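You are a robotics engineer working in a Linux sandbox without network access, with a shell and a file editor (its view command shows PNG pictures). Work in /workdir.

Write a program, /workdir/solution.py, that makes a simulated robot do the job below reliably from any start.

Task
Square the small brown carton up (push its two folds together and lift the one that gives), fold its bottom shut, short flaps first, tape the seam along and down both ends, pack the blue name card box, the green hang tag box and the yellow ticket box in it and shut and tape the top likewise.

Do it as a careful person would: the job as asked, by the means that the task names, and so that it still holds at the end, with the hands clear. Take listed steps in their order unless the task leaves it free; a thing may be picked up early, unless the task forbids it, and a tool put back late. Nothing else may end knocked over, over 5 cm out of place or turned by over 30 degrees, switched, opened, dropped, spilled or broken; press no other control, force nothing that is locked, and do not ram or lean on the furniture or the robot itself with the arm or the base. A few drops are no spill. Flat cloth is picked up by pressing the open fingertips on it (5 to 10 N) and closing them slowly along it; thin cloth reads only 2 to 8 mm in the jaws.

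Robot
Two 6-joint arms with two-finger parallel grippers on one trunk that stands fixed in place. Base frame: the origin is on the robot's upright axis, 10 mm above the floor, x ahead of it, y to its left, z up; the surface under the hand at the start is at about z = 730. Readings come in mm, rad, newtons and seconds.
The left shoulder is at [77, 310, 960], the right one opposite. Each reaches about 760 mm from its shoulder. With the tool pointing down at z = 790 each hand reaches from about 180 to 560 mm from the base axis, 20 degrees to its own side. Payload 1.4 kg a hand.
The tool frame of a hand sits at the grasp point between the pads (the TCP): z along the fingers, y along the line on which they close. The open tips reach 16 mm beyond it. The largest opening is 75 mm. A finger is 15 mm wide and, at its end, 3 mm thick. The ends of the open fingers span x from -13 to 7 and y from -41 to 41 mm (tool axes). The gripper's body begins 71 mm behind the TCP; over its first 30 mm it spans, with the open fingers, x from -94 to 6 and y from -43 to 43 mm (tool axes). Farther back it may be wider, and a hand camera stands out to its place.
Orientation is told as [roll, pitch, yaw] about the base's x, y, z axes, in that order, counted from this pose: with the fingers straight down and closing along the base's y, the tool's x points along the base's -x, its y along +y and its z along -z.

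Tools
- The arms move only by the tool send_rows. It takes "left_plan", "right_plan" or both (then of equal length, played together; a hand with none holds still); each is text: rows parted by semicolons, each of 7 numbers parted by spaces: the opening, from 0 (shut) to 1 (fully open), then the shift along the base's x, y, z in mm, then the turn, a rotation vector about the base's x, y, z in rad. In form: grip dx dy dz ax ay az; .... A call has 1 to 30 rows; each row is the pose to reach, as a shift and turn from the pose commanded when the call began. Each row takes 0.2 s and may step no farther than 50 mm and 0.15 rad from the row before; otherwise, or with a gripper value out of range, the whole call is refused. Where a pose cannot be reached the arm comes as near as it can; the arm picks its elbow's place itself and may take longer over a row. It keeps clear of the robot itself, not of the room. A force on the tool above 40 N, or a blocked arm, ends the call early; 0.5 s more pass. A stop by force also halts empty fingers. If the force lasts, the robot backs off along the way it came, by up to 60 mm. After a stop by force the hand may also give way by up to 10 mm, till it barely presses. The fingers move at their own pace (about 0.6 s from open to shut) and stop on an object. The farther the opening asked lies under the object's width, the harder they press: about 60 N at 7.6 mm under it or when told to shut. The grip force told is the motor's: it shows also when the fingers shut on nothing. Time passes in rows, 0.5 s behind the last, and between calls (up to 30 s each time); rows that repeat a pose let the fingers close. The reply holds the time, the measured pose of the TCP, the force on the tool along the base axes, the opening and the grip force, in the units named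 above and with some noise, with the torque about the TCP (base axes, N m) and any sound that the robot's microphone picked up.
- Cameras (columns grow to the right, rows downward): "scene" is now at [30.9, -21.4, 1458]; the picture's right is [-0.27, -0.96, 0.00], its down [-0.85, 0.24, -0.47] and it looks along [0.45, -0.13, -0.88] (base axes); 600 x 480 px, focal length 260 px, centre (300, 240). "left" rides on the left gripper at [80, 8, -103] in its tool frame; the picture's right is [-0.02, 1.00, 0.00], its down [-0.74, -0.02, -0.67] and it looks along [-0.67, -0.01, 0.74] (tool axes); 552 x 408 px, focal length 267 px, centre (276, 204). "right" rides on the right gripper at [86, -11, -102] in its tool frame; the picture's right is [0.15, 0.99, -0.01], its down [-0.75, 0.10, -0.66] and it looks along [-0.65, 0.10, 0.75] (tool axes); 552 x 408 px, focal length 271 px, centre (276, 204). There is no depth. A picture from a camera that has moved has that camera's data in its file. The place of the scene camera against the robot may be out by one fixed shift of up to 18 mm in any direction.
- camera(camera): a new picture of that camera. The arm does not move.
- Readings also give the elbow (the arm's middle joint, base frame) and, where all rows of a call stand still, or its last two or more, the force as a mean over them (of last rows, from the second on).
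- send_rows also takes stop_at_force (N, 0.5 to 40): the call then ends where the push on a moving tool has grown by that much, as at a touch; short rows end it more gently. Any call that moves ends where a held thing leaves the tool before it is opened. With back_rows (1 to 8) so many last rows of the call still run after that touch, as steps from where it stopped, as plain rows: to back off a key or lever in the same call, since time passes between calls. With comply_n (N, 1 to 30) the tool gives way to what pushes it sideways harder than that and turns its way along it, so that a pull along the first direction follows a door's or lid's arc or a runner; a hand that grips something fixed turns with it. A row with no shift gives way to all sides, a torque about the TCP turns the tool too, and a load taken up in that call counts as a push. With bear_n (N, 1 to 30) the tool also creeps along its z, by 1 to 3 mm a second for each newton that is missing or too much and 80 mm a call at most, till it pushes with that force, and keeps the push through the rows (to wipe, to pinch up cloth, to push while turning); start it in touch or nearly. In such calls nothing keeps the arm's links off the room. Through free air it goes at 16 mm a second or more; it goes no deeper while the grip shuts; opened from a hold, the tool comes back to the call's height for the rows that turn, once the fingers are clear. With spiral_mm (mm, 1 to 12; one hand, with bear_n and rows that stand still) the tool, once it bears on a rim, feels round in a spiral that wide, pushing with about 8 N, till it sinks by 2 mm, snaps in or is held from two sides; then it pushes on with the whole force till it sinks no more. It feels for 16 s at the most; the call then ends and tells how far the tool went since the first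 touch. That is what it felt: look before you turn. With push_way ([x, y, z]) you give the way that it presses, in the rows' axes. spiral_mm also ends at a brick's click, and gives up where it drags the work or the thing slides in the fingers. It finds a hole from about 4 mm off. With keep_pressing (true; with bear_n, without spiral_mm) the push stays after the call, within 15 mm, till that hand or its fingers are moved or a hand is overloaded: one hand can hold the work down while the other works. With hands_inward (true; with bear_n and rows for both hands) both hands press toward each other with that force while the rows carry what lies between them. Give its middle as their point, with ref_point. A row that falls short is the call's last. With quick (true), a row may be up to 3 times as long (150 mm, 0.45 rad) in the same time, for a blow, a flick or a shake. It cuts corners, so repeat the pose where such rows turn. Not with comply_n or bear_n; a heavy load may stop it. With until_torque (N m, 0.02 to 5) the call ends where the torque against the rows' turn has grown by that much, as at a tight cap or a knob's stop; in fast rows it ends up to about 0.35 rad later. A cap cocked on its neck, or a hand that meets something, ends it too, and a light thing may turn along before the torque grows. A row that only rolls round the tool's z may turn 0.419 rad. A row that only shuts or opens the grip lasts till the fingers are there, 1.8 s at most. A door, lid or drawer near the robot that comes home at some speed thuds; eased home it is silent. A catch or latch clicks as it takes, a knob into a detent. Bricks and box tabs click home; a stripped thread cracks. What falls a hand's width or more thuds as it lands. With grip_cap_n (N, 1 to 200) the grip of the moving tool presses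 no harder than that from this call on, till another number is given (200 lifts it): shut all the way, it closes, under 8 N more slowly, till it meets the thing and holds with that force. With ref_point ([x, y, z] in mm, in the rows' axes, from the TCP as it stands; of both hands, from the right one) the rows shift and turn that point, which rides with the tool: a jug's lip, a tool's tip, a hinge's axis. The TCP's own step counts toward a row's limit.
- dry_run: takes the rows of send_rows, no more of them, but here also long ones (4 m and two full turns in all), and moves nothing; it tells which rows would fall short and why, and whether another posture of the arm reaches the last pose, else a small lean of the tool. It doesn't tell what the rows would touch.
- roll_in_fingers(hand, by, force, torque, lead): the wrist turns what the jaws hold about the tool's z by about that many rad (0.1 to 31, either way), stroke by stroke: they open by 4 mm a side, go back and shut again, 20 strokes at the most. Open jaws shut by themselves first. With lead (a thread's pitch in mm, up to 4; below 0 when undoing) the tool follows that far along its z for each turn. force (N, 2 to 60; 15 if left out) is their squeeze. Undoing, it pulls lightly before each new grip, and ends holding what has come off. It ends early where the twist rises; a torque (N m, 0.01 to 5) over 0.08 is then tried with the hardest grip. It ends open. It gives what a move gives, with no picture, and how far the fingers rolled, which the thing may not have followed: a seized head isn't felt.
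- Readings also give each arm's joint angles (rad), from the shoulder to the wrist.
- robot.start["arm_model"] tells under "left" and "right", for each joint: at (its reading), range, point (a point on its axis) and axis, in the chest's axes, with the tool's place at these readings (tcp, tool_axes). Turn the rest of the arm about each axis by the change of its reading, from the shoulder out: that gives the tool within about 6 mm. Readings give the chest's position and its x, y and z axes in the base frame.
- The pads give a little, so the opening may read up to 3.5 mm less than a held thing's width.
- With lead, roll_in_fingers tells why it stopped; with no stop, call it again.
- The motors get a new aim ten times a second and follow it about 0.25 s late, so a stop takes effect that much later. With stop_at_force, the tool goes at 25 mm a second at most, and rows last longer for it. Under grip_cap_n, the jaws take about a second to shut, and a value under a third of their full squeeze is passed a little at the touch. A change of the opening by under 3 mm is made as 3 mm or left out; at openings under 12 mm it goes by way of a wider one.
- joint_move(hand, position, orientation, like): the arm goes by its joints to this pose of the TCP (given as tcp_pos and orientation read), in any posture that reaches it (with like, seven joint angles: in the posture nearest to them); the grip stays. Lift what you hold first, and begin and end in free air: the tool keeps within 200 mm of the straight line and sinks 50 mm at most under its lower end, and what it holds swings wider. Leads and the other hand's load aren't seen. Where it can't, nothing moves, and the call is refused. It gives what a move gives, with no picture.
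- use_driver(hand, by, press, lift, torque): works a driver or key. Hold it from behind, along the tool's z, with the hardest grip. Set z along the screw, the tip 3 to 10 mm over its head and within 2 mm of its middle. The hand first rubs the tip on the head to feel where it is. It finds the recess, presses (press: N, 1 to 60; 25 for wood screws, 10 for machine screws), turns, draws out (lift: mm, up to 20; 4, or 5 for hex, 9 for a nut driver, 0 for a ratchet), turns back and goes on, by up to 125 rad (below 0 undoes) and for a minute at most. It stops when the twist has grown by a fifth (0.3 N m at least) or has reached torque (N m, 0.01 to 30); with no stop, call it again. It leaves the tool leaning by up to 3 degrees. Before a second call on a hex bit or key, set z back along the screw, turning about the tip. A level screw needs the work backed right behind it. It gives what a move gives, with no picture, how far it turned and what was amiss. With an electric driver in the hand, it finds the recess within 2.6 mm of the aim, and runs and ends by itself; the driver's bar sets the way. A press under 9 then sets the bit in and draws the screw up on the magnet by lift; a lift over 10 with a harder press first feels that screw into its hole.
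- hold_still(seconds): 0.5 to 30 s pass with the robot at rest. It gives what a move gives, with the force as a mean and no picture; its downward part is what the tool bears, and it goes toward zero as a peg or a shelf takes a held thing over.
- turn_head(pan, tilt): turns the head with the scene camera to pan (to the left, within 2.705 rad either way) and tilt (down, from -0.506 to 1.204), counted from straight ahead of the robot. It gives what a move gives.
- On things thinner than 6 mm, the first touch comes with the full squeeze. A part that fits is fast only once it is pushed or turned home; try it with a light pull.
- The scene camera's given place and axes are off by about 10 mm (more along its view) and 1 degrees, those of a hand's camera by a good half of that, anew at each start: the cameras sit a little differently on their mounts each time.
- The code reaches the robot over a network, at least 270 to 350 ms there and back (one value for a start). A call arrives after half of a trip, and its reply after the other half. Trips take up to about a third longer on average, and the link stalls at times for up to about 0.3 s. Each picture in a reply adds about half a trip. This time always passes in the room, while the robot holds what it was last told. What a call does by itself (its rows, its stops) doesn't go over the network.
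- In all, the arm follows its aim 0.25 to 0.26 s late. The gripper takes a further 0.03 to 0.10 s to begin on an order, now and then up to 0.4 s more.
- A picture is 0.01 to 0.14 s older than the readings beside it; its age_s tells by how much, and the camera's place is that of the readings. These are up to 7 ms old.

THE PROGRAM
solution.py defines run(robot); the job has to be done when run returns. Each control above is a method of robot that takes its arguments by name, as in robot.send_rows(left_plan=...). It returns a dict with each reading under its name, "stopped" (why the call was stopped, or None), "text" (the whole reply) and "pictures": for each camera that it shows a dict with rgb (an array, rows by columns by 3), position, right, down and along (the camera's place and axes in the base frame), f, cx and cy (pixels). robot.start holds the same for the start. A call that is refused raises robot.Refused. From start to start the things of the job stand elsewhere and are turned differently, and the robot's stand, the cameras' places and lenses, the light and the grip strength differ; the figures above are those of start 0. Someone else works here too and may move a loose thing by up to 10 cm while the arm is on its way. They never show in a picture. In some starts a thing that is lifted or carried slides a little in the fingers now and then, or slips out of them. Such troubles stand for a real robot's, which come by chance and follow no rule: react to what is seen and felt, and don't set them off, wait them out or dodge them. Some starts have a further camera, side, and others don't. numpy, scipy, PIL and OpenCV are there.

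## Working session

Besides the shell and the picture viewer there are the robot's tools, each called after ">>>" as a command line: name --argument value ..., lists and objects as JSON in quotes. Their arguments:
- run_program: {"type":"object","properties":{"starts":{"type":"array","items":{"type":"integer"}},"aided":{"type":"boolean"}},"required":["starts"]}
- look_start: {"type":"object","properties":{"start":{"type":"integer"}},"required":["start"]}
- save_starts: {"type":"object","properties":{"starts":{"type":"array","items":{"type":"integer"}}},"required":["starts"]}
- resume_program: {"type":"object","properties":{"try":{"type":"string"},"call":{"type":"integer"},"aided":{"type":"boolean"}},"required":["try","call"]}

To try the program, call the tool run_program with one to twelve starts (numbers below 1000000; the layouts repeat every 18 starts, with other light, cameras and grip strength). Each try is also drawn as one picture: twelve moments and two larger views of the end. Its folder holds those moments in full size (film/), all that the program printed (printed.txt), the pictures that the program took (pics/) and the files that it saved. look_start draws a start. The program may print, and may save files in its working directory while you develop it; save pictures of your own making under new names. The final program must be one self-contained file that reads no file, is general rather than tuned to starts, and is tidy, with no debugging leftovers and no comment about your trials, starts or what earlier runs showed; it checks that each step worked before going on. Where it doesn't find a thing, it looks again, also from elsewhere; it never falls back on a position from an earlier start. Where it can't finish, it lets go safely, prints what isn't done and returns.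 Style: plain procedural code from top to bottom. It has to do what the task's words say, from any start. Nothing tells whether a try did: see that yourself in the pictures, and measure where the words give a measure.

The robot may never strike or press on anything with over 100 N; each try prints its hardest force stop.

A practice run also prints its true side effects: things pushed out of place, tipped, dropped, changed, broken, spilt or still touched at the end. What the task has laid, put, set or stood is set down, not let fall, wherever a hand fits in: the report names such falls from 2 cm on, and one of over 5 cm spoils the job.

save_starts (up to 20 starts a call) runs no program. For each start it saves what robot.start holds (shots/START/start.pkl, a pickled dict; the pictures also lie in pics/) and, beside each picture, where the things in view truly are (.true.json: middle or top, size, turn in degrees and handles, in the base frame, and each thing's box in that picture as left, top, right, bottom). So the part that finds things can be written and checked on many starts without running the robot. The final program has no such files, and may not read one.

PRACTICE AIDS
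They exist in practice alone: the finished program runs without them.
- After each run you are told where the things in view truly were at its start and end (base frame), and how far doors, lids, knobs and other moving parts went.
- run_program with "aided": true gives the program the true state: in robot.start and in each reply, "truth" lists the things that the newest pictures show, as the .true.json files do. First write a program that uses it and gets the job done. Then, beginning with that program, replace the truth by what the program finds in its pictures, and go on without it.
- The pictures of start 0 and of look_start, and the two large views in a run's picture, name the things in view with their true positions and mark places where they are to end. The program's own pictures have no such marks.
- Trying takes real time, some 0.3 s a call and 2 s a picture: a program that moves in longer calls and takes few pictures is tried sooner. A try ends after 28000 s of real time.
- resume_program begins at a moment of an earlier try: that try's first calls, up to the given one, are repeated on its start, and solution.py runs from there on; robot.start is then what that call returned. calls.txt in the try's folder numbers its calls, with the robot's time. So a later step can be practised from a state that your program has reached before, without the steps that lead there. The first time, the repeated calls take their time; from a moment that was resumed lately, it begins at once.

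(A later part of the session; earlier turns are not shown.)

```bash
cd /workdir && cat src/i_tape.py
```

```text
# ---------------------------------------------------------------- handling the tape gun

GUN_GRIP, LOOSE_GRIP, GUN_WEIGHT, GUN_MIDDLE = 200, 12, 4.5, np.array([15.0, -8, 0])
GUN_BALLS = np.array([*([x, -17, 0, 16] for x in range(-140, -20, 25)), [100, -35, 0, 32], [135, -45, 0, 28],
                      *(np.r_[ROLL + 27 * heading(k * np.pi / 3), 32] for k in range(6))])
# Grips on the handle: how far along it, the fingers' tilt toward the roll, and the camera's side.
TAPING_GRIP = (-52, 12, 1)
CARRYING_GRIPS = [(-72, tilt, -1) for tilt in (10, 22, 34, 44)] + [TAPING_GRIP]
LOOSE_GRIPS = [(-135, tilt, side) for tilt in (0, 20, -20, 40, -40, 55) for side in (-1, 1) if tilt * side > -50]


def gun_grasp(values, grip):
    (place, R), (along, tilt, side) = gun_lying(values), grip
    return aim(place + R @ [along, HANDLE.middle[1], -2],
               tool_axes(np.sin(tilt * DEG) * R[:, 0] - np.cos(tilt * DEG) * Z, side * R[:, 0]), 60, point=-6 * X)


def gun_in_hand(grip):
    """The roller's place and the gun's axes in the tool's frame."""
    grasp, (place, R) = gun_grasp(np.zeros(4), grip), gun_lying(np.zeros(4))
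    return Record(grip=grip, roller=grasp.point + (place + ROLLER - grasp.place) @ grasp.R, axes=grasp.R.T @ R)


def grip_margin(values, grip):
    grasp = gun_grasp(values, grip)
    return reach_margin("right", [grasp, changed(grasp, 70 * Z)]) / DEG


def pick_gun(grip):
    """Lifts the gun and tells whether the hand has it."""
    travel(right=changed(gun_grasp(S.gun, grip), 70 * Z))
    if not still_there("tape gun"):
        return False
    grasp = gun_grasp(S.gun, grip)
    move(10, right=changed(grasp, 45 * Z))
    settle("right", within=2)
    move(10, right=grasp)
    settle("right", within=2)
    del S.things["tape gun"]
    S.held = gun_in_hand(grip)
    S.lifted.add("tape gun")
    if grip in LOOSE_GRIPS:
        return take_up("right", LOOSE_GRIP, GUN_WEIGHT, grasp.place, grasp.place[None], [15])
    place, R = gun_lying(S.gun)
    return take_up("right", GUN_GRIP, GUN_WEIGHT, place + R @ GUN_MIDDLE, place + GUN_BALLS[:, :3] @ R.T, GUN_BALLS[:, 3])


def put_gun(values):
    set_down("right", gun_grasp(values, S.held.grip))
    keep_gun(values)


def ready_place(margin):
    """A place near the gun in which it can be taken for taping. margin tells how easily it can be laid somewhere."""
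    solids = obstacles("tape gun") + [floor_area(S.folding.place, S.folding.yaw, -300, 300, -140, 140)]

    def score(values):
        place, R = gun_lying(values)
        shape = np.c_[place + GUN_BALLS[:, :3] @ R.T, GUN_BALLS[:, 3]]
        room = [grip_margin(values, TAPING_GRIP) - 14, margin(values) - 12, gap_to(shape, solids) - 30,
                inland(shape[2:]).min() - 35]
        return 10 * np.minimum(room, 0).sum() - np.linalg.norm((values - S.gun) * [1, 1, 120, 0])

    return best_by_trial(score, [250, -700, -2.6, 0], [600, -330, 1.8, 0])


def swing_gun(yaw):
    """Turns the lying gun round its roll toward this yaw: the shut fingertips push the handle sideways."""
    place, R = gun_lying(S.gun)
    angle, pivot = np.clip(wrap(yaw - S.gun[2]), -55 * DEG, 55 * DEG), place + R @ ROLL
    outward = unit((pivot - [60, -300, 0]) * [1, 1, 0])

    def stroke(tilt, roll):
        beside = R @ (HANDLE.middle - ROLL) + np.sign(angle) * (30 + 14 * np.tan(tilt)) * cross(Z, R[:, 0]) - 3 * Z
        axes = tool_axes(np.sin(tilt) * outward - np.cos(tilt) * Z, -outward) @ turn(roll * Z)
        return [aim(pivot + turn(part * (angle + 0.15 * np.sign(angle)) * Z) @ beside + up * Z, axes)
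                for part, up in ((0, 60), (0, 0), (0.33, 0), (0.67, 0), (1, 0), (0.9, 60))]

    start, *rest = easiest("right", (stroke(tilt * DEG, roll * DEG) for tilt in (0, 20, 35, 45, 50, 55, 60)
                                     for roll in (0, 35, -35, 70, -70)), "tape gun")
    travel(right=start)
    settle("right", within=2)
    move(8, right=rest)
    keep_gun(np.r_[(pivot - turn(angle * Z) @ R @ ROLL)[:2], S.gun[2] + angle, S.gun[3]])


def haul_gun(grip):
    """Lifts the gun loosely by the handle's end till it hangs, and lays it ready, roller first and right side up."""
    def laying(values):
        put = changed(gun_grasp(values, (grip[0], 35, -grip[2] if S.gun[3] else grip[2])), opening=0)
        return [changed(put, along * heading(values[2]) + up * Z) for along, up in ((260, 290), (115, 215), (10, 65), (0, 0))]

    values = ready_place(lambda values: reach_margin("right", laying(values)) / DEG)
    hanging, *lowering, put = laying(values)
    if pick_gun(grip):
        if move(15, by_joints=True, right=hanging):
            move(10, right=lowering)
        set_down("right", changed(put, opening=60))
        keep_gun(values)


def shift_gun(home=None):
    """One move toward laying the gun ready for taping, or at its home."""
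    ends = [S.gun] if home is None else [S.gun, home]
    grip = max(CARRYING_GRIPS, key=lambda grip: min(10, *(grip_margin(values, grip) for values in ends)))
    loose = max(LOOSE_GRIPS, key=lambda grip: min(10, grip_margin(S.gun, grip)))
    if grip_margin(S.gun, grip) > 4 and not S.gun[3]:
        values = ready_place(partial(grip_margin, grip=grip)) if home is None else home
        if pick_gun(grip):
            put_gun(values)
    elif grip_margin(S.gun, loose) > 2 and "tape gun" in S.lifted:
        haul_gun(loose)
    else:
        swing_gun(bearing(S.gun[:2] - [60, -300]))


def gun_in_the_way():
    return S.gun[1] > -320


def take_gun():
    """Takes the gun for taping; where it lies badly for that, it is first laid ready."""
    for attempt in range(8):
        look_over("tape gun")
        S.gun_home = S.gun_home if "tape gun" in S.lifted else S.gun
        if S.gun[3] or gun_in_the_way() or grip_margin(S.gun, TAPING_GRIP) < 5:
            shift_gun()
        elif pick_gun(TAPING_GRIP):
            return
    raise Failed("the tape gun cannot be picked up")


def put_gun_aside():
    for attempt in range(6):
        look_round("tape gun")
        if not gun_in_the_way():
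            return
        look_over("tape gun")
        shift_gun()


def put_gun_back():
    """Lays the gun where it was first gripped, and turns it as it lay in the beginning."""
    for attempt in range(6):
        look_over("tape gun")
        off = S.gun - S.gun_home
        if np.linalg.norm(off[:2]) < 22 and abs(wrap(off[2])) < 9 * DEG and not off[3]:
            if abs(wrap(S.gun[2] - S.gun_yaw)) > 20 * DEG:
                swing_gun(S.gun_yaw)
            return park(*HANDS)
        shift_gun(S.gun_home)
    raise Failed("the tape gun is not back in its place")


def roller_at(place, way, pitch, push=NONE):
    """The gun's roller at this place, the handle leading along the way and raised by pitch."""
    x = -np.cos(pitch * DEG) * way - np.sin(pitch * DEG) * Z
    z = cross(Z, way)
    return aim(place, np.column_stack([x, cross(z, x), z]) @ S.held.axes.T, 0, push, S.held.roller)


# ---------------------------------------------------------------- taping

# The roller's track is measured from the seam's middle: along the top, round the stepped edge and down the end wall.
EDGE_RADIUS = 6.5
TRACK_RADIUS = EDGE_RADIUS + ROLLER_RADIUS
TOP_END = LENGTH / 2 + BOARD - EDGE_RADIUS
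END = TOP_END + np.pi / 2 * TRACK_RADIUS - EDGE_RADIUS  # END + d lies d below the top
ROLLING_FORCE = 6.5
ROLLER_GIVE = 0.8  # mm for each N by which the pressed roller reads deeper than it is


def on_track(track, force=0.0, gap=0.0, steeper=0):
    top, way = S.seam.top, S.seam.way
    angle = np.clip((abs(track) - TOP_END) / TRACK_RADIUS, 0, np.pi / 2)
    out = np.cos(angle) * Z + np.sign(track) * np.sin(angle) * way
    core = top + np.clip(track, -TOP_END, TOP_END) * way - max(EDGE_RADIUS, abs(track) - END) * Z
    pitch = np.interp(track, [-END - 30, -END, -90, -40, TOP_END, END + 30, END + 57], [83, 72, 73, 79, 38, 38, 43])
    return roller_at(core + (TRACK_RADIUS + gap - ROLLER_GIVE * force) * out, way, pitch + steeper, -force * out)


def low_way(ends):
    """Goals from the gun's place to one of these at an end of the carton.

    The gun stays low over the table, and flat for most of the way, so that it does not bounce far if it slips."""
    rightward, first = cross(Z, S.seam.way), changed(gun_grasp(S.gun, TAPING_GRIP), 45 * Z, opening=0)
    shift = (S.carton.place + 250 * rightward - first.place) * [1, 1, 0]
    swing = wrap(-70 * DEG - S.gun[2] - 2) + 2  # the way round that the wrist allows

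    def way(end, bulge):
        flat = [changed(first, part * shift + bulge * np.sin(part * np.pi) * X, R=turn(part * swing * Z) @ first.R)
                for part in np.linspace(0, 1, 9)]
        return flat + [between("right", flat[-1], changed(end, 125 * rightward), part, False) for part in (0.5, 0.75, 1)] + [end]

    def room(goals):
        shape = np.vstack([laden_at("right", goal)[:-8] for goal in goals[1:-1]])
        return min(15, gap_to(shape, obstacles()), 3 * reach_margin("right", goals) / DEG)

    return max((way(end, bulge) for end in ends for bulge in (0, 40, -40, 80)), key=room)


def carry_gun(goals):
    """Tells whether the hand still has the gun at the last goal."""
    if not move(22, right=goals):
        back_off("right")
        if carries("right"):
            travel(22, right=goals[-1])
    return carries("right")


def roll(*tracks, force=ROLLING_FORCE, gap=0.0):
    """Gives what was heard on the way: tape rips off the roll as it is laid, and snaps where a strip ends."""
    S.heard = ""
    for track in tracks:
        move(6, right=on_track(track, force, gap))
        if not carries("right"):
            raise Failed("the tape gun has slipped out of the hand")
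        settle("right", within=2.5, rounds=2)
    return S.heard


def press_on(track):
    """Sets the roller on the carton and gives what was heard. The touch tells where the face is."""
    heard = roll(track, force=0, gap=5)
    for force in (2, ROLLING_FORCE):
        heard += roll(track, force=force)
        goal = S.arm["right"].goal
        S.seam.top = S.seam.top + goal.push * ((where("right", goal.point) - goal.place) @ goal.push) / force ** 2
    return heard


def hop(start, end):
    """Pressing, the soft arm would shoot over an edge. So the roller goes round it free."""
    S.heard = ""
    tracks = np.linspace(start, end, 2 + int(abs(end - start) / 8))[1:]
    move(6, right=[on_track(start)] + [on_track(track, gap=8) for track in tracks])
    return S.heard


def land(start, end):
    """Takes the strip round an edge, and tells whether it goes on there unbroken."""
    heard = hop(start, end) + press_on(end)
    for more in (0, 3, 6, 9):
        if "rip" not in heard:
            heard += roll(end + more, force=ROLLING_FORCE + 1)
    return "rip" in heard and "snap" not in heard


def roller_depth():
    return S.seam.top[2] - where("right", S.held.roller)[2]


def up_far_end(force):
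    """Begins a strip halfway down the far end, and creeps up till it is heard to lie to the edge. Gives the track there."""
    heard, begun, rips = press_on(-END - 54), None, 0
    for track in -END - np.arange(50, 9, -3.5):
        heard += roll(track, force=force)
        if "snap" in heard or "rip" in heard and begun is None:
            begun, rips = roller_depth(), 0
        rips += heard.split("snap")[-1].count("rip")
        if "rip" in heard and roller_depth() < 35 and (rips > 2 or begun - roller_depth() > 15):
            break
        heard = ""
    return track


def creep(tracks):
    """Rolls on till more tape is heard to be laid, and gives the track there."""
    return next((track for track in tracks if "rip" in roll(track)), tracks[-1])


def steadying(gun_goals):
    """The left fingertips on the taped seam, clear of the right arm as it goes through its goals."""
    right_arm = np.vstack([laden_at("right", goal) for goal in gun_goals])
    solids = obstacles("carton")

    def goal(v):
        return aim(S.seam.top + v[0] * S.seam.way, chain("left", [-0.5, 0, np.pi / 2, *v[1:]])[1], 20)

    def score(v):
        goals = [goal(v), changed(goal(v), 40 * Z)]
        shape = np.vstack([shape_at("left", g)[:-2] for g in goals])
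        return min(gap_between(shape, right_arm), gap_to(shape[:28], solids), 4 * reach_margin("left", goals) / DEG,
                   -800 * goals[0].R[2, 2] - 740)

    return goal(best_by_trial(score, [-40, 0.6, -0.9, -2], [10, 2, 0.9, 2]))


def cut_tape(track):
    """Tilts the gun till its blade meets the wall."""
    S.heard = ""
    for steeper in range(6, 31, 4):
        move(6, right=on_track(track, 6, 0.45 * max(0, steeper - 8), steeper))
        if "snap" in S.heard:
            move(8, right=[changed(S.arm["right"].goal, push=NONE), on_track(track, gap=25, steeper=steeper)])
            return
    raise Failed("the tape is not cut")


def tape_far_end():
    *way, beside, end = low_way([on_track(track, gap=30, steeper=-10) for track in (-END - 54, -END - 25, -END, -TOP_END - 5)])
    if not (carry_gun([*way, beside]) and carry_gun([end])):
        raise Failed("the tape gun has slipped out of the hand")
    roll(-END - np.clip(roller_depth(), 0, 54), -END - 54, force=0, gap=10)
    for force in ROLLING_FORCE + np.array([0, 0.8, 1.5]):
        if land(up_far_end(force), -90):
            return
        hop(-90, -END - 54)
    raise Failed("the tape does not stick on the far end")


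def tape_top(*tracks):
    for force in ROLLING_FORCE + np.array([0, 1.5, 3]):
        heard = roll(*tracks[1:], force=force)
        if "rip" in heard and "snap" not in heard:
            return
        hop(tracks[-1], tracks[0])
        press_on(tracks[0])
    raise Failed("the tape does not stick on the seam")


def tape_near_end():
    for attempt in range(3):
        if land(creep(np.arange(87, 108, 3.5)), END + 29):
            roll(END + 34)
            return cut_tape(creep(END + np.arange(39, 58, 3.5)))
        hop(END + 29, 70)
        press_on(70)
        roll(86)
    raise Failed("the tape does not stick on the near end")


def tape_seam():
    """Rolls the gun up the far end, along the seam and down the near end, while the left hand holds the flaps."""
    holding, way = changed(S.arm["left"].goal, push=NONE), -heading(wrap(S.carton.yaw, np.pi))
    S.seam = Record(top=S.carton.place + (S.table + SEAM_HEIGHT[upper_end()] - 1) * Z, way=way)
    tape_far_end()
    tape_top(-90, -62, -41)
    move(12, left=[holding, changed(holding, 16 * Z + 14 * way), changed(holding, 30 * Z + 20 * way + 150 * cross(way, Z))])
    park("left")
    tape_top(-41, -10, 20, 50, 72)
    steady = steadying([on_track(track) for track in np.linspace(72, END + 57, 4)])
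    travel(left=changed(steady, 40 * Z))
    settle("left", within=3)
    move(6, left=[steady, changed(steady, push=-HOLDING_FORCE * Z)])
    roll(82)
    tape_near_end()
    move(12, left=[steady, changed(steady, 60 * Z)])
    park("left")
    keep_carton(carton_with(S.carton, taped={*S.carton.taped, upper_end()}, shear=np.pi / 2))


def taped_share():
    """The share of the seam on which the scene camera sees tape."""
    along = heading(S.carton.yaw)
    points = np.array([[S.carton.place + (S.table + SEAM_HEIGHT[upper_end()]) * Z + x * along + y * cross(Z, along)
                        for y in (-4, 4)] for x in range(-100, 101, 10)])
    view = look("scene")
    return is_tape(colours(sample(view.rgb, project(view, points)).mean(1))).mean()


def shut_and_tape():
    bring_carton(S.taping[upper_end()], S.carton.stance, 2.2)
    take_gun()
    hold_long_flaps()
    tape_seam()
    carry_gun(low_way([S.arm["right"].goal])[::-1])
    put_gun(S.gun)
    locate_carton([S.carton])
    if taped_share() < 0.7:
        raise Failed("no tape is seen on the seam")
```

```bash
cd /workdir && cat src/a_motion.py src/b_room.py
```

```text
import re
from contextlib import suppress
from functools import partial
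from itertools import product
from types import SimpleNamespace as Record

import cv2
import numpy as np
from scipy import ndimage
from scipy.spatial.transform import Rotation

# Lengths are in mm, angles in rad and forces in N, in the robot's base frame.
HANDS = ("left", "right")
SIDE = {"left": 1, "right": -1}
X, Y, Z = np.eye(3)
NONE = np.zeros(3)
DEG = np.pi / 180

S = Record()  # the robot, its last readings and what is known of the room


class Failed(Exception):
    """A step did not work and could not be put right."""


# ---------------------------------------------------------------- geometry

def unit(v):
    return np.asarray(v, float) / np.linalg.norm(v)


def cross(a, b):
    return np.array([a[1] * b[2] - a[2] * b[1], a[2] * b[0] - a[0] * b[2], a[0] * b[1] - a[1] * b[0]])


def turn(vector):
    return cv2.Rodrigues(np.asarray(vector, float))[0]


def turn_vector(R):
    return Rotation.from_matrix(R).as_rotvec()


def heading(angle):
    return np.array([np.cos(angle), np.sin(angle), 0.0])


def bearing(v):
    return np.arctan2(v[1], v[0])


def wrap(angle, period=2 * np.pi):
    return (angle + period / 2) % period - period / 2


def tool_axes(along, camera_side):
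    """Tool orientation with the fingers along one direction and the camera toward another."""
    z = unit(along)
    x = unit(camera_side - z * (camera_side @ z))
    return np.column_stack([x, cross(z, x), z])


# ---------------------------------------------------------------- the arms
# Joints: azimuth, shoulder, elbow, wrist pitch, wrist side lean, roll.

LOW = np.array([-2.58, -1.535, 0.30, -1.535, -1.535, -2.059])
HIGH = np.array([2.58, 2.059, 3.054, 1.535, 1.535, 2.059])
STIFFNESS = np.array([80, 80, 80, 10, 10, 10]) * 1000.0
GEAR_GIVE = np.array([0.04, 0.04, 0.04, 0.4, 0.4, 0.4]) * DEG / 1000
FRICTION = np.array([3.7, 3.7, 3.7, 7.5, 7, 6]) / 1000
LOAD_FRICTION = np.array([0, 1.2, 1.2, 1.5, 5, 0]) / 1e6
UPPER_ARM, FOREARM, FOREARM_BEND = 264.0, np.hypot(245, 60), np.arctan2(60, 245)
TOOL_DOWN = np.diag([-1.0, 1.0, -1.0])
TIP = np.array([0.0, 0.0, 16.0])
OPEN = 75.0


def chain(hand, q):
    """TCP, tool axes, and each joint's place and axis."""
    ahead, left = heading(q[0]), heading(q[0] + np.pi / 2)
    root = np.array([60.0, 300.0 * SIDE[hand], 960.0])
    shoulder = root + 20 * ahead
    elbow = shoulder + UPPER_ARM * (np.sin(q[1]) * ahead + np.cos(q[1]) * Z)
    slope = q[1] + q[2] - FOREARM_BEND
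    wrist = elbow + FOREARM * (np.sin(slope) * ahead + np.cos(slope) * Z)
    pitch = q[1] + q[2] + q[3]
    link = np.sin(pitch) * ahead + np.cos(pitch) * Z
    under = np.cos(pitch) * ahead - np.sin(pitch) * Z
    knuckle = wrist + 74 * link
    z = np.cos(q[4]) * link + np.sin(q[4]) * left
    x = np.cos(q[5]) * under + np.sin(q[5]) * cross(z, under)
    return (knuckle + 166.2 * z + 44 * x, np.column_stack([x, cross(z, x), z]),
            np.array([root, shoulder, elbow, wrist, knuckle, knuckle]), np.array([Z, left, left, left, -under, z]))


def joints_for(hand, p, R):
    """The one posture that gives this pose. Beyond reach, the elbow angle comes out below its range."""
    z = R[:, 2]
    w = p - 166.2 * z - 44 * R[:, 0] - [60, 300 * SIDE[hand], 960]
    azimuth = bearing(w)
    ahead, left = heading(azimuth), heading(azimuth + np.pi / 2)
    pitch = wrap(np.arctan2(-z[2], z @ ahead) - 1) + 1
    r, v = w @ ahead - 20 - 74 * np.cos(pitch), w[2] + 74 * np.sin(pitch)
    d = np.clip(np.hypot(r, v), 30, UPPER_ARM + FOREARM - 0.01)
    shoulder = np.arctan2(r, v) - np.arccos((UPPER_ARM ** 2 + d * d - FOREARM ** 2) / (2 * UPPER_ARM * d))
    elbow = np.pi + FOREARM_BEND - np.arccos((UPPER_ARM ** 2 + FOREARM ** 2 - d * d) / (2 * UPPER_ARM * FOREARM))
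    under = -np.sin(pitch) * ahead - np.cos(pitch) * Z
    return np.array([azimuth, shoulder, elbow - max(0, np.hypot(r, v) - d) / 100, pitch + np.pi / 2 - shoulder - elbow,
                     np.arcsin(np.clip(z @ left, -1, 1)), np.arctan2(cross(under, R[:, 0]) @ z, under @ R[:, 0])])


def joint_margin(q):
    """The least angle to a joint's limit; 2 mm left to stretch count as a degree."""
    return min(np.minimum(q - LOW, HIGH - q).min(), 0.56 * (q[2] - FOREARM_BEND) ** 2)


def torques(links, force, place):
    return np.einsum("ij,ij->i", links[3], np.cross(place - links[2], force))


def own_weight(links):
    _, R, at, _ = links
    masses = ((2, 14.4, (at[1] + at[2]) / 2), (3, 9.6, (at[2] + at[3]) / 2), (4, 4.6, 0.2 * at[3] + 0.8 * at[4]),
              (6, 10.3, at[5] + 63 * R[:, 2]))
    return sum(torques(links, -weight * Z, place) * (np.arange(6) < count) for count, weight, place in masses)


def load_torques(hand, links):
    weight, place = S.arm[hand].load
    return torques(links, -weight * Z, links[0] + links[1] @ place)


def reading_error(hand, q):
    """What the true joint angles have over those that are read."""
    links = chain(hand, q)
    return S.arm[hand].offset + GEAR_GIVE * (own_weight(links) + load_torques(hand, links))


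def read_pose(hand):
    return (np.array(S.now[hand + "_tcp_pos"], float),
            Rotation.from_euler("xyz", S.now[hand + "_orientation"]).as_matrix() @ TOOL_DOWN)


def read_joints(hand):
    return joints_for(hand, *read_pose(hand))


def true_pose(hand, q=None):
    q = read_joints(hand) if q is None else q
    p, R = chain(hand, q + reading_error(hand, q))[:2]
    return p + S.arm[hand].shift, R


def where(hand, point=TIP):
    p, R = true_pose(hand)
    return p + R @ point


def aim(place, R, opening=0.0, push=NONE, point=TIP):
    """A goal for a hand: its point (tool axes) at this place, pushing with this force; opening in mm."""
    return Record(place=np.array(place, float), R=R, opening=opening, push=np.array(push, float), point=point)


def changed(goal, shift=NONE, **values):
    return Record(**{**vars(goal), "place": goal.place + shift, **values})


def posture(hand, goal):
    return joints_for(hand, goal.place - goal.R @ goal.point - S.arm[hand].shift, goal.R)


def reach_margin(hand, goals):
    return min(joint_margin(posture(hand, goal) - S.arm[hand].offset) for goal in goals)


def command_for(hand, goal):
    """The pose to command so that the soft joints come to rest at the goal and push as it says."""
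    arm = S.arm[hand]
    q = posture(hand, goal)
    links = chain(hand, q)
    q = q - reading_error(hand, q)
    arm.sense = np.clip(arm.sense + (q - arm.wanted) / 0.003, -1, 1)
    arm.wanted = q
    effort = torques(links, goal.push, goal.place) - load_torques(hand, links)
    friction = FRICTION + LOAD_FRICTION * np.abs(effort - own_weight(links))
    q = q + effort / STIFFNESS + friction * arm.sense + arm.trim
    return chain(hand, np.clip(q, LOW + 0.01, HIGH - 0.01))[:2]


def rows_for(paths):
    """For each row, every hand's opening and commanded pose; a step that is too long for one row is divided."""
    rows, last = [], {hand: S.arm[hand].command for hand in paths}
    for goals in zip(*paths.values()):
        commands = {hand: command_for(hand, goal) for hand, goal in zip(paths, goals)}
        steps = {hand: (p - last[hand][0], turn_vector(R @ last[hand][1].T)) for hand, (p, R) in commands.items()}
        count = 1 + int(max(max(np.linalg.norm(shift) / 49, np.linalg.norm(angle) / 0.145) for shift, angle in steps.values()))
        for part in np.arange(1, count + 1) / count:
            rows.append({hand: (goal.opening, last[hand][0] + part * steps[hand][0], turn(part * steps[hand][1]) @ last[hand][1])
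                         for hand, goal in zip(paths, goals)})
        last = commands
    return rows


def play(paths, **options):
    """Sends each hand through its goals, one a row. Tells whether all rows were played."""
    rows = rows_for(paths)
    for first in range(0, len(rows), 30):
        plans, before = {}, {hand: (0, *S.arm[hand].command) for hand in paths}
        for hand, (_, p0, R0) in before.items():
            part = [row[hand] for row in rows[first:first + 30]]
            plans[hand + "_plan"] = ";".join(" ".join("%.5f" % v for v in (opening / OPEN, *(p - p0), *turn_vector(R @ R0.T)))
                                             for opening, p, R in part)
            S.arm[hand].command = part[-1][1:]
        S.now = S.robot.send_rows(**plans, **options)
        S.heard += "".join(line for line in S.now["text"].splitlines() if line.startswith("heard"))
        short = dict(re.findall(r"(left|right) hand out of reach.*?row (\d+)", S.now["text"]))
        if S.now["stopped"] or short:
            for hand, path in paths.items():
                take_stock(hand, path[-1])
                if not S.now["stopped"]:
                    reached = min(map(int, short.values())) - (hand in short)
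                    S.arm[hand].command, S.arm[hand].unsure = [before, *rows[first:]][reached][hand][1:], True
            return False
    for hand, path in paths.items():
        S.arm[hand].goal = path[-1]
    return True


def relax(hand):
    """Commands the arm to where it stands. After a row that fell short, its commanded pose is only roughly known."""
    pose = read_pose(hand)
    with suppress(S.robot.Refused):
        S.now = S.robot.joint_move(hand=hand, position=list(S.now[hand + "_tcp_pos"]),
                                   orientation=list(S.now[hand + "_orientation"]), like=list(S.now[hand + "_joint angles"]))
        S.arm[hand].command, S.arm[hand].unsure = pose, False


def take_stock(hand, goal):
    """Notes that the arm is commanded to where it stands, as at the start and after a stop."""
    arm = S.arm[hand]
    arm.command, arm.wanted, arm.sense = read_pose(hand), read_joints(hand), np.zeros(6)
    arm.goal = aim(where(hand, goal.point), true_pose(hand)[1], goal.opening, point=goal.point)


def between(hand, a, b, part, by_joints):
    if by_joints:
        p, R = chain(hand, (1 - part) * posture(hand, a) + part * posture(hand, b))[:2]
        place = p + S.arm[hand].shift + R @ b.point
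    else:
        place = (1 - part) * (a.place + a.R @ (b.point - a.point)) + part * b.place
        R = turn(part * turn_vector(b.R @ a.R.T)) @ a.R
    return aim(place, R, b.opening, (1 - part) * a.push + part * b.push, b.point)


def rows_needed(hand, a, b, step, by_joints):
    """So many rows keep each step within step mm, and its turn and change of force in proportion."""
    goals = [between(hand, a, b, part, by_joints) for part in np.linspace(0, 1, 5)]
    need = 0
    for g, h in zip(goals, goals[1:]):
        shift = max(np.linalg.norm(h.place - g.place), np.linalg.norm(h.place - g.place - (h.R - g.R) @ b.point))
        angle = np.linalg.norm(turn_vector(h.R @ g.R.T))
        wrist = np.abs((posture(hand, h) - posture(hand, g))[3:] * [250, 180, 60]).max()
        need = max(need, max(shift / step, wrist / step, angle / 0.09) + np.linalg.norm(h.push - g.push) / 2.5)
    return max(1, int(np.ceil(4 * need)))


def move(step=30, by_joints=False, options=None, **goals):
    """Moves one hand, or both in step, through a goal or a list of goals."""
    goals = {hand: goal if isinstance(goal, list) else [goal] for hand, goal in goals.items()}
    paths = {hand: [] for hand in goals}
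    last = {hand: S.arm[hand].goal for hand in goals}
    for hand in goals if by_joints else ():
        S.arm[hand].trim = np.zeros(6)
    for stage in zip(*goals.values()):
        stage = dict(zip(goals, stage))
        count = max(rows_needed(hand, last[hand], stage[hand], step, by_joints) for hand in stage)
        for hand in stage:
            paths[hand] += [between(hand, last[hand], stage[hand], (i + 1) / count, by_joints) for i in range(count)]
        last = stage
    return play(paths, **(options or {}))


def open_fingers(hand, opening):
    goal = changed(S.arm[hand].goal, opening=opening, push=NONE)
    play({hand: [goal] * 3})
    return goal


def back_off(*hands, up=60, **values):
    """The hands stop pushing and rise from where they are."""
    here = {hand: changed(S.arm[hand].goal, place=where(hand, S.arm[hand].goal.point), push=NONE, **values) for hand in hands}
    move(12, **{hand: [goal, changed(goal, up * Z)] for hand, goal in here.items()})


def miss(hand):
    """How far the hand is from its goal, not counting the direction in which it presses on something."""
    goal = S.arm[hand].goal
    error = goal.place - where(hand, goal.point)
    return np.linalg.norm(error - goal.push * (error @ goal.push) / (goal.push @ goal.push + 1e-9))


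def settle(*hands, within=1.5, rounds=3):
    """Trims the commands till the readings agree with the goals, and leaves a push as it is."""
    for _ in range(rounds):
        off = [hand for hand in hands if miss(hand) > within]
        if not off:
            return
        for hand in off:
            arm = S.arm[hand]
            error = arm.wanted - read_joints(hand)
            pressing = torques(chain(hand, arm.wanted), arm.goal.push, arm.goal.place)
            error -= pressing / STIFFNESS * (pressing @ error) / (pressing @ (pressing / STIFFNESS) + 1e-9)
            arm.trim = np.clip(arm.trim + 0.6 * error, -0.05, 0.05)
            arm.sense = np.where(np.abs(error) > 0.002, 0.5 * (arm.sense + np.sign(error)), arm.sense)
        play({hand: [S.arm[hand].goal] for hand in off})


def wake(robot):
    S.robot, S.now, S.heard = robot, robot.start, ""
    S.arm = {hand: Record(offset=np.zeros(6), shift=NONE, trim=np.zeros(6), load=(0.0, NONE), carried=np.zeros((0, 4)),
                          unsure=False) for hand in HANDS}
    for hand in HANDS:
        take_stock(hand, aim(NONE, TOOL_DOWN, min(OPEN, S.now[hand + "_width"])))


# ---------------------------------------------------------------- keeping clear

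# Balls (x, y, z, radius) that cover one finger, less half the opening in y, and the gripper's body.
FINGER = np.array([[0, 1, 12, 4], [-4, 3, -5, 10], [-14, 6, -30, 18], [-12, 12, -56, 20], [-45, 8, -52, 20],
                   [-78, 6, -60, 16]], float)
GRIPPER = np.array([[-16, 22, -84, 23], [-16, -22, -84, 23], [-72, 22, -84, 23], [-72, -22, -84, 23],
                    [-44, 0, -115, 32], [-44, 0, -150, 32], [-44, 0, -185, 33]], float)


def balls(hand, q, opening):
    """The arm as balls, from the two fingertips back to the shoulder."""
    p, R, at, axes = chain(hand, q)
    one = FINGER + [0, opening / 2, 0, 0]
    lens = S.camera[hand].place
    stalk = [np.r_[lens + part * ([-15, 0, -130] - lens), r] for part, r in ((0, 18), (0.3, 10), (0.55, 10), (0.8, 10))]
    tool = np.vstack([np.stack([one, one * [1, -1, 1, 1]], 1).reshape(-1, 4), GRIPPER, stalk])
    forearm = at[2] + 60 * turn(-(np.pi / 2 - FOREARM_BEND) * axes[1]) @ unit(at[3] - at[2])
    arm = [np.r_[at[4] + 55 * axes[4], 38], np.r_[(at[3] + at[4]) / 2 + 30 * axes[4], 35], np.r_[at[2], 55],
           np.r_[forearm, 52], np.r_[at[3], 44]]
    arm += [np.r_[place, 38] for place in np.linspace(forearm, at[3], 7)[1:-1]]
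    arm += [np.r_[place, 42] for place in np.linspace(at[1], at[2], 6)]
    arm += [np.r_[at[0], 58], np.r_[at[0] - 60 * Z, 55]]
    return np.vstack([np.c_[p + tool[:, :3] @ R.T, tool[:, 3]], arm]) + np.r_[S.arm[hand].shift, 0]


def block(middle, R, size):
    return Record(middle=np.asarray(middle, float), R=R, half=np.asarray(size, float) / 2)


def distances(points, solid):
    d = np.abs((points - solid.middle) @ solid.R) - solid.half
    return np.linalg.norm(np.maximum(d, 0), axis=-1) + np.minimum(d.max(-1), 0)


def gap_to(shape, solids):
    return min([(distances(shape[:, :3], solid) - shape[:, 3]).min() for solid in solids], default=1000)


def gap_between(a, b):
    return (np.linalg.norm(a[:, None, :3] - b[:, :3], axis=2) - a[:, None, 3] - b[:, 3]).min()


def other(hand):
    return HANDS[hand == "left"]


def shape_at(hand, goal):
    return balls(hand, posture(hand, goal), goal.opening)


def laden(hand, q, opening):
    """What the hand carries and the arm, as balls."""
    (p, R), carried = chain(hand, q)[:2], S.arm[hand].carried
    return np.vstack([np.c_[p + S.arm[hand].shift + carried[:, :3] @ R.T, carried[:, 3]], balls(hand, q, opening)])


def laden_at(hand, goal=None):
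    goal = goal or S.arm[hand].goal
    return laden(hand, posture(hand, goal), goal.opening)


def clearance(hand, q, opening, solids, other_arm):
    shape = laden(hand, q, opening)
    return min((shape[:, 2] - shape[:, 3]).min() - S.table, gap_to(shape[:-8], solids), gap_between(shape, other_arm),
               gap_between(shape[:-16], shape[-8:]))


def obstacles(*but):
    trunk = [block([0, 0, 856], np.eye(3), [372, 1030, 44]), block([0, 0, 1180], np.eye(3), [60, 60, 660])]
    return trunk + [solid for name, solids in S.things.items() if name not in but for solid in solids]


def goal_at(hand, q, opening):
    p, R = chain(hand, q)[:2]
    return aim(p + S.arm[hand].shift + R @ TIP, R, opening)


def strained(hand, goal):
    """The pose that is commanded for a goal's push."""
    q = posture(hand, goal)
    return goal_at(hand, q + torques(chain(hand, q), goal.push, goal.place) / STIFFNESS, goal.opening)


def route(hand, goal, wanted=25):
    """Postures by way of which the arm swings to the goal clear of everything known."""
    a, b = posture(hand, S.arm[hand].goal), posture(hand, goal)
    solids, other_arm = obstacles(), laden_at(other(hand))
    at_ends = [clearance(hand, q, goal.opening, solids, other_arm) for q in (a, b)]

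    def lack(stops, worst):
        found = 0
        for q0, q1 in zip(stops, stops[1:]):
            for q in np.linspace(q0, q1, 2 + int(np.abs((q1 - q0) * [12, 12, 10, 7, 6, 5]).max()))[1:]:
                need = min(wanted, *(gap - 3 + 40 * np.abs(q - end).max() for gap, end in zip(at_ends, (a, b))))
                found = max(found, need - clearance(hand, q, goal.opening, solids, other_arm))
                if found >= worst:
                    return found
        return found

    best, least = [], lack([a, b], 1000)
    chance = np.random.default_rng(0)
    for attempt in range(150):
        if least <= 0:
            break
        raised = np.array([0, -0.25, -0.1, 0, 0, 0]) * chance.uniform(0.3, 1.8)
        vias = [np.clip(a + part * (b - a) + raised + chance.normal(0, 0.05 + attempt / 300, 6), LOW + 0.15, HIGH - 0.15)
                for part in ([0.5] if attempt % 2 == 0 else [0.15, 0.85])]
        found = lack([a, *vias, b], least)
        if found < least:
            best, least = vias, found
    if least > wanted:
        raise Failed(f"the {hand} arm finds no free way")
    return [goal_at(hand, q, goal.opening) for q in best] + [goal]


def shy_away(hand):
    """Moves the arm a little, to where it has more room."""
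    goal, solids, other_arm = S.arm[hand].goal, obstacles(), laden_at(other(hand))
    q = posture(hand, goal)
    freer = best_by_trial(lambda trial: clearance(hand, trial, goal.opening, solids, other_arm + [0, 0, 0, 25]),
                          np.maximum(q - 0.12, LOW + 0.05), np.minimum(q + 0.12, HIGH - 0.05), 40)
    move(15, by_joints=True, **{hand: goal_at(hand, freer, goal.opening)})


def travel(step=36, **goals):
    """Swings the hands to their goals, one after the other."""
    for hand, goal in goals.items():
        if reach_margin(hand, [goal]) < -4 * DEG:
            raise Failed(f"the {hand} arm does not reach where it has to")
        for attempt in range(4):
            if not carries(hand):
                unload(hand)
            if not move(step, by_joints=True, **{hand: route(hand, goal, 25 + 8 * attempt)}):
                shy_away(hand)
            elif S.arm[hand].unsure and attempt < 3 or miss(hand) > 25:
                relax(hand)
            else:
                break
        else:
            raise Failed(f"the {hand} arm is held up on its way")


def parked(hand):
    return goal_at(hand, np.array([0.75 * SIDE[hand], -0.2, 1.75, 1.2, 0, 0]), S.arm[hand].goal.opening)


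def park(*hands):
    travel(**{hand: parked(hand) for hand in hands if np.linalg.norm(where(hand) - parked(hand).place) > 25})


# ---------------------------------------------------------------- carrying

HELD_WIDTH = {"left": (45, 68), "right": (15, 28)}  # a box, the tape gun's handle


def carries(hand):
    low, high = HELD_WIDTH[hand]
    return len(S.arm[hand].carried) > 0 and low < S.now[hand + "_width"] < high


def unload(hand):
    S.arm[hand].load, S.arm[hand].carried = (0.0, NONE), np.zeros((0, 4))


def take_up(hand, grip, weight, middle, places, radii):
    """Grips and lifts a thing, whose shape is given as balls. Tells whether the hand has it."""
    arm = S.arm[hand]
    arm.taken_at = arm.goal
    move(options=dict(grip_cap_n=grip), **{hand: [changed(arm.goal, opening=0)] * 7})
    p, R = true_pose(hand)
    arm.load, arm.carried = (weight, (middle - p) @ R), np.c_[(places - p) @ R, radii]
    if carries(hand):
        move(12, **{hand: changed(arm.goal, 70 * Z)})
    if not carries(hand):
        unload(hand)
        move(12, **{hand: [changed(arm.goal, opening=arm.taken_at.opening)] * 3 + [changed(arm.taken_at, 70 * Z)]})
    return carries(hand)


def set_down(hand, put):
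    """Lays down what the hand carries, unless it slips out on the way."""
    travel(22, **{hand: changed(put, 65 * Z, opening=0)})
    settle(hand, within=3)
    if carries(hand):
        move(8, **{hand: changed(put, -Z, opening=0)})
    unload(hand)
    here = S.arm[hand].goal
    move(12, **{hand: [here] + [changed(here, opening=put.opening)] * 3 + [changed(put, 70 * Z)]})


def free_hands():
    """Each hand stops pressing, lays what it carries back where that was taken, and goes out of the way."""
    for hand in HANDS[::-1]:
        goal = S.arm[hand].goal
        here = changed(goal, place=where(hand, goal.point), push=NONE, opening=0 if carries(hand) else max(goal.opening, 25))
        away = -20 * unit(goal.push) if goal.push.any() else NONE
        move(10, **{hand: [here, here, changed(here, away), changed(here, away + 45 * Z)]})
        if carries(hand):
            set_down(hand, S.arm[hand].taken_at)
        park(hand)


# ---------------------------------------------------------------- cameras

def picture_axes(picture):
    u, _, v = np.linalg.svd(np.column_stack([picture["right"], picture["down"], picture["along"]]))
    return u @ v


def learn_cameras():
    """Where each hand camera is said to sit on its tool. Calibration finds each camera's error and colour cast."""
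    S.camera = {"scene": Record(error=np.zeros(6), cast=1)}
    for hand in HANDS:
        picture, (p, R) = S.now["pictures"][hand], read_pose(hand)
        S.camera[hand] = Record(place=R.T @ (picture["position"] - p), axes=R.T @ picture_axes(picture),
                                error=np.zeros(6), cast=1)


def look(name):
    picture = S.robot.camera(camera=name)["pictures"][name]
    view = Record(name=name, rgb=np.float32(picture["rgb"] / S.camera[name].cast), f=picture["f"],
                  centre=np.array([picture["cx"], picture["cy"]]) - 0.5,
                  told=(np.array(picture["position"], float), picture_axes(picture)),
                  joints=read_joints(name) if name in HANDS else None,
                  arms=[balls(h, read_joints(h) + S.arm[h].offset, S.now[h + "_width"]) for h in HANDS])
    return located(view)


def located(view):
    """Gives the view its camera's place and axes by the present calibration."""
    camera = S.camera[view.name]
    if view.name in HANDS:
        p, R = true_pose(view.name, view.joints)
        place, axes = p + R @ camera.place, R @ camera.axes
    else:
        place, axes = view.told
    view.place, view.axes = place + axes @ camera.error[:3], axes @ turn(camera.error[3:])
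    return view


def project(view, points):
    d = (points - view.place) @ view.axes
    return view.centre + view.f * d[..., :2] / np.maximum(d[..., 2:], 1)


def sample(image, pixels):
    """Values of an image at a 2-D array of pixel positions."""
    return cv2.remap(image, np.ascontiguousarray(pixels, np.float32), None, cv2.INTER_LINEAR,
                     borderMode=cv2.BORDER_REPLICATE)


def viewpoints(hand, target, count, ranges=(270, 340), least_slope=42 * DEG, screens=()):
    """Goals, as unlike each other as may be, from which the hand's camera looks down on the target, past the screens."""
    sight = unit([-0.38, 0, 0.92])
    azimuth = bearing(target - [60, 300 * SIDE[hand], 0])
    solids, other_arm = obstacles(), laden_at(other(hand))
    found = []
    for *wrist, distance in product(range(10, 120, 15), range(-60, 61, 20), range(-100, 101, 25), ranges):
        R = chain(hand, np.r_[azimuth, 0, np.pi / 2, np.array(wrist) * DEG])[1]
        if (R @ sight)[2] < -np.sin(least_slope):
            q = posture(hand, aim(target - distance * R @ sight, R, point=S.camera[hand].place))
            ray = np.c_[target - np.outer(np.linspace(60, distance, 12), R @ sight), np.linspace(25, 12, 12)]
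            if joint_margin(q) > 0.12 and gap_to(ray, screens) > 0 and clearance(hand, q, OPEN, solids, other_arm) > 45:
                found.append(q)
    if not found:
        return []
    found = np.array(found)
    chosen = [found[np.argmin(np.linalg.norm(found - found.mean(0), axis=1))]]
    while len(chosen) < min(count, len(found)):
        apart = np.linalg.norm((found[:, None] - chosen) * [1, 1, 1, 1, 1.3, 0.6], axis=2).min(1)
        chosen.append(found[apart.argmax()])
    return [goal_at(hand, q, OPEN) for q in sorted(chosen, key=lambda q: q[5] + 0.5 * q[4])]


def room_along(hand, goals, solids):
    shapes = [shape_at(hand, goal) for goal in goals]
    return min(min(gap_to(shape[:-8], solids), (shape[6:, 2] - shape[6:, 3]).min() - S.table) for shape in shapes)


def ease(hand, goals, solids):
    """How freely the arm passes through these goals: the less of its joints' margin (degrees) and its room (mm)."""
    margin = reach_margin(hand, goals) / DEG
    return min(margin, room_along(hand, goals, solids)) if margin > 0 else margin


def easiest(hand, plans, *touched):
    """The first plan, a list of goals, that the arm follows with ease; failing that, the least cramped one."""
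    solids = obstacles(*touched)
    return max(plans, key=lambda goals: min(15, ease(hand, goals, solids)))


def best_by_trial(score, low, high, tries=150):
    """Values within the bounds that score well."""
    chance, found = np.random.default_rng(0), []
    for values in sorted(chance.uniform(low, high, (tries, len(low))), key=score)[-3:]:
        best = score(values)
        for size in np.linspace(0.12, 0.01, tries):
            trial = np.clip(values + chance.normal(0, size * np.subtract(high, low)), low, high)
            best, values = max((best, values), (score(trial), trial), key=lambda pair: pair[0])
        found.append(values)
    return max(found, key=score)
```

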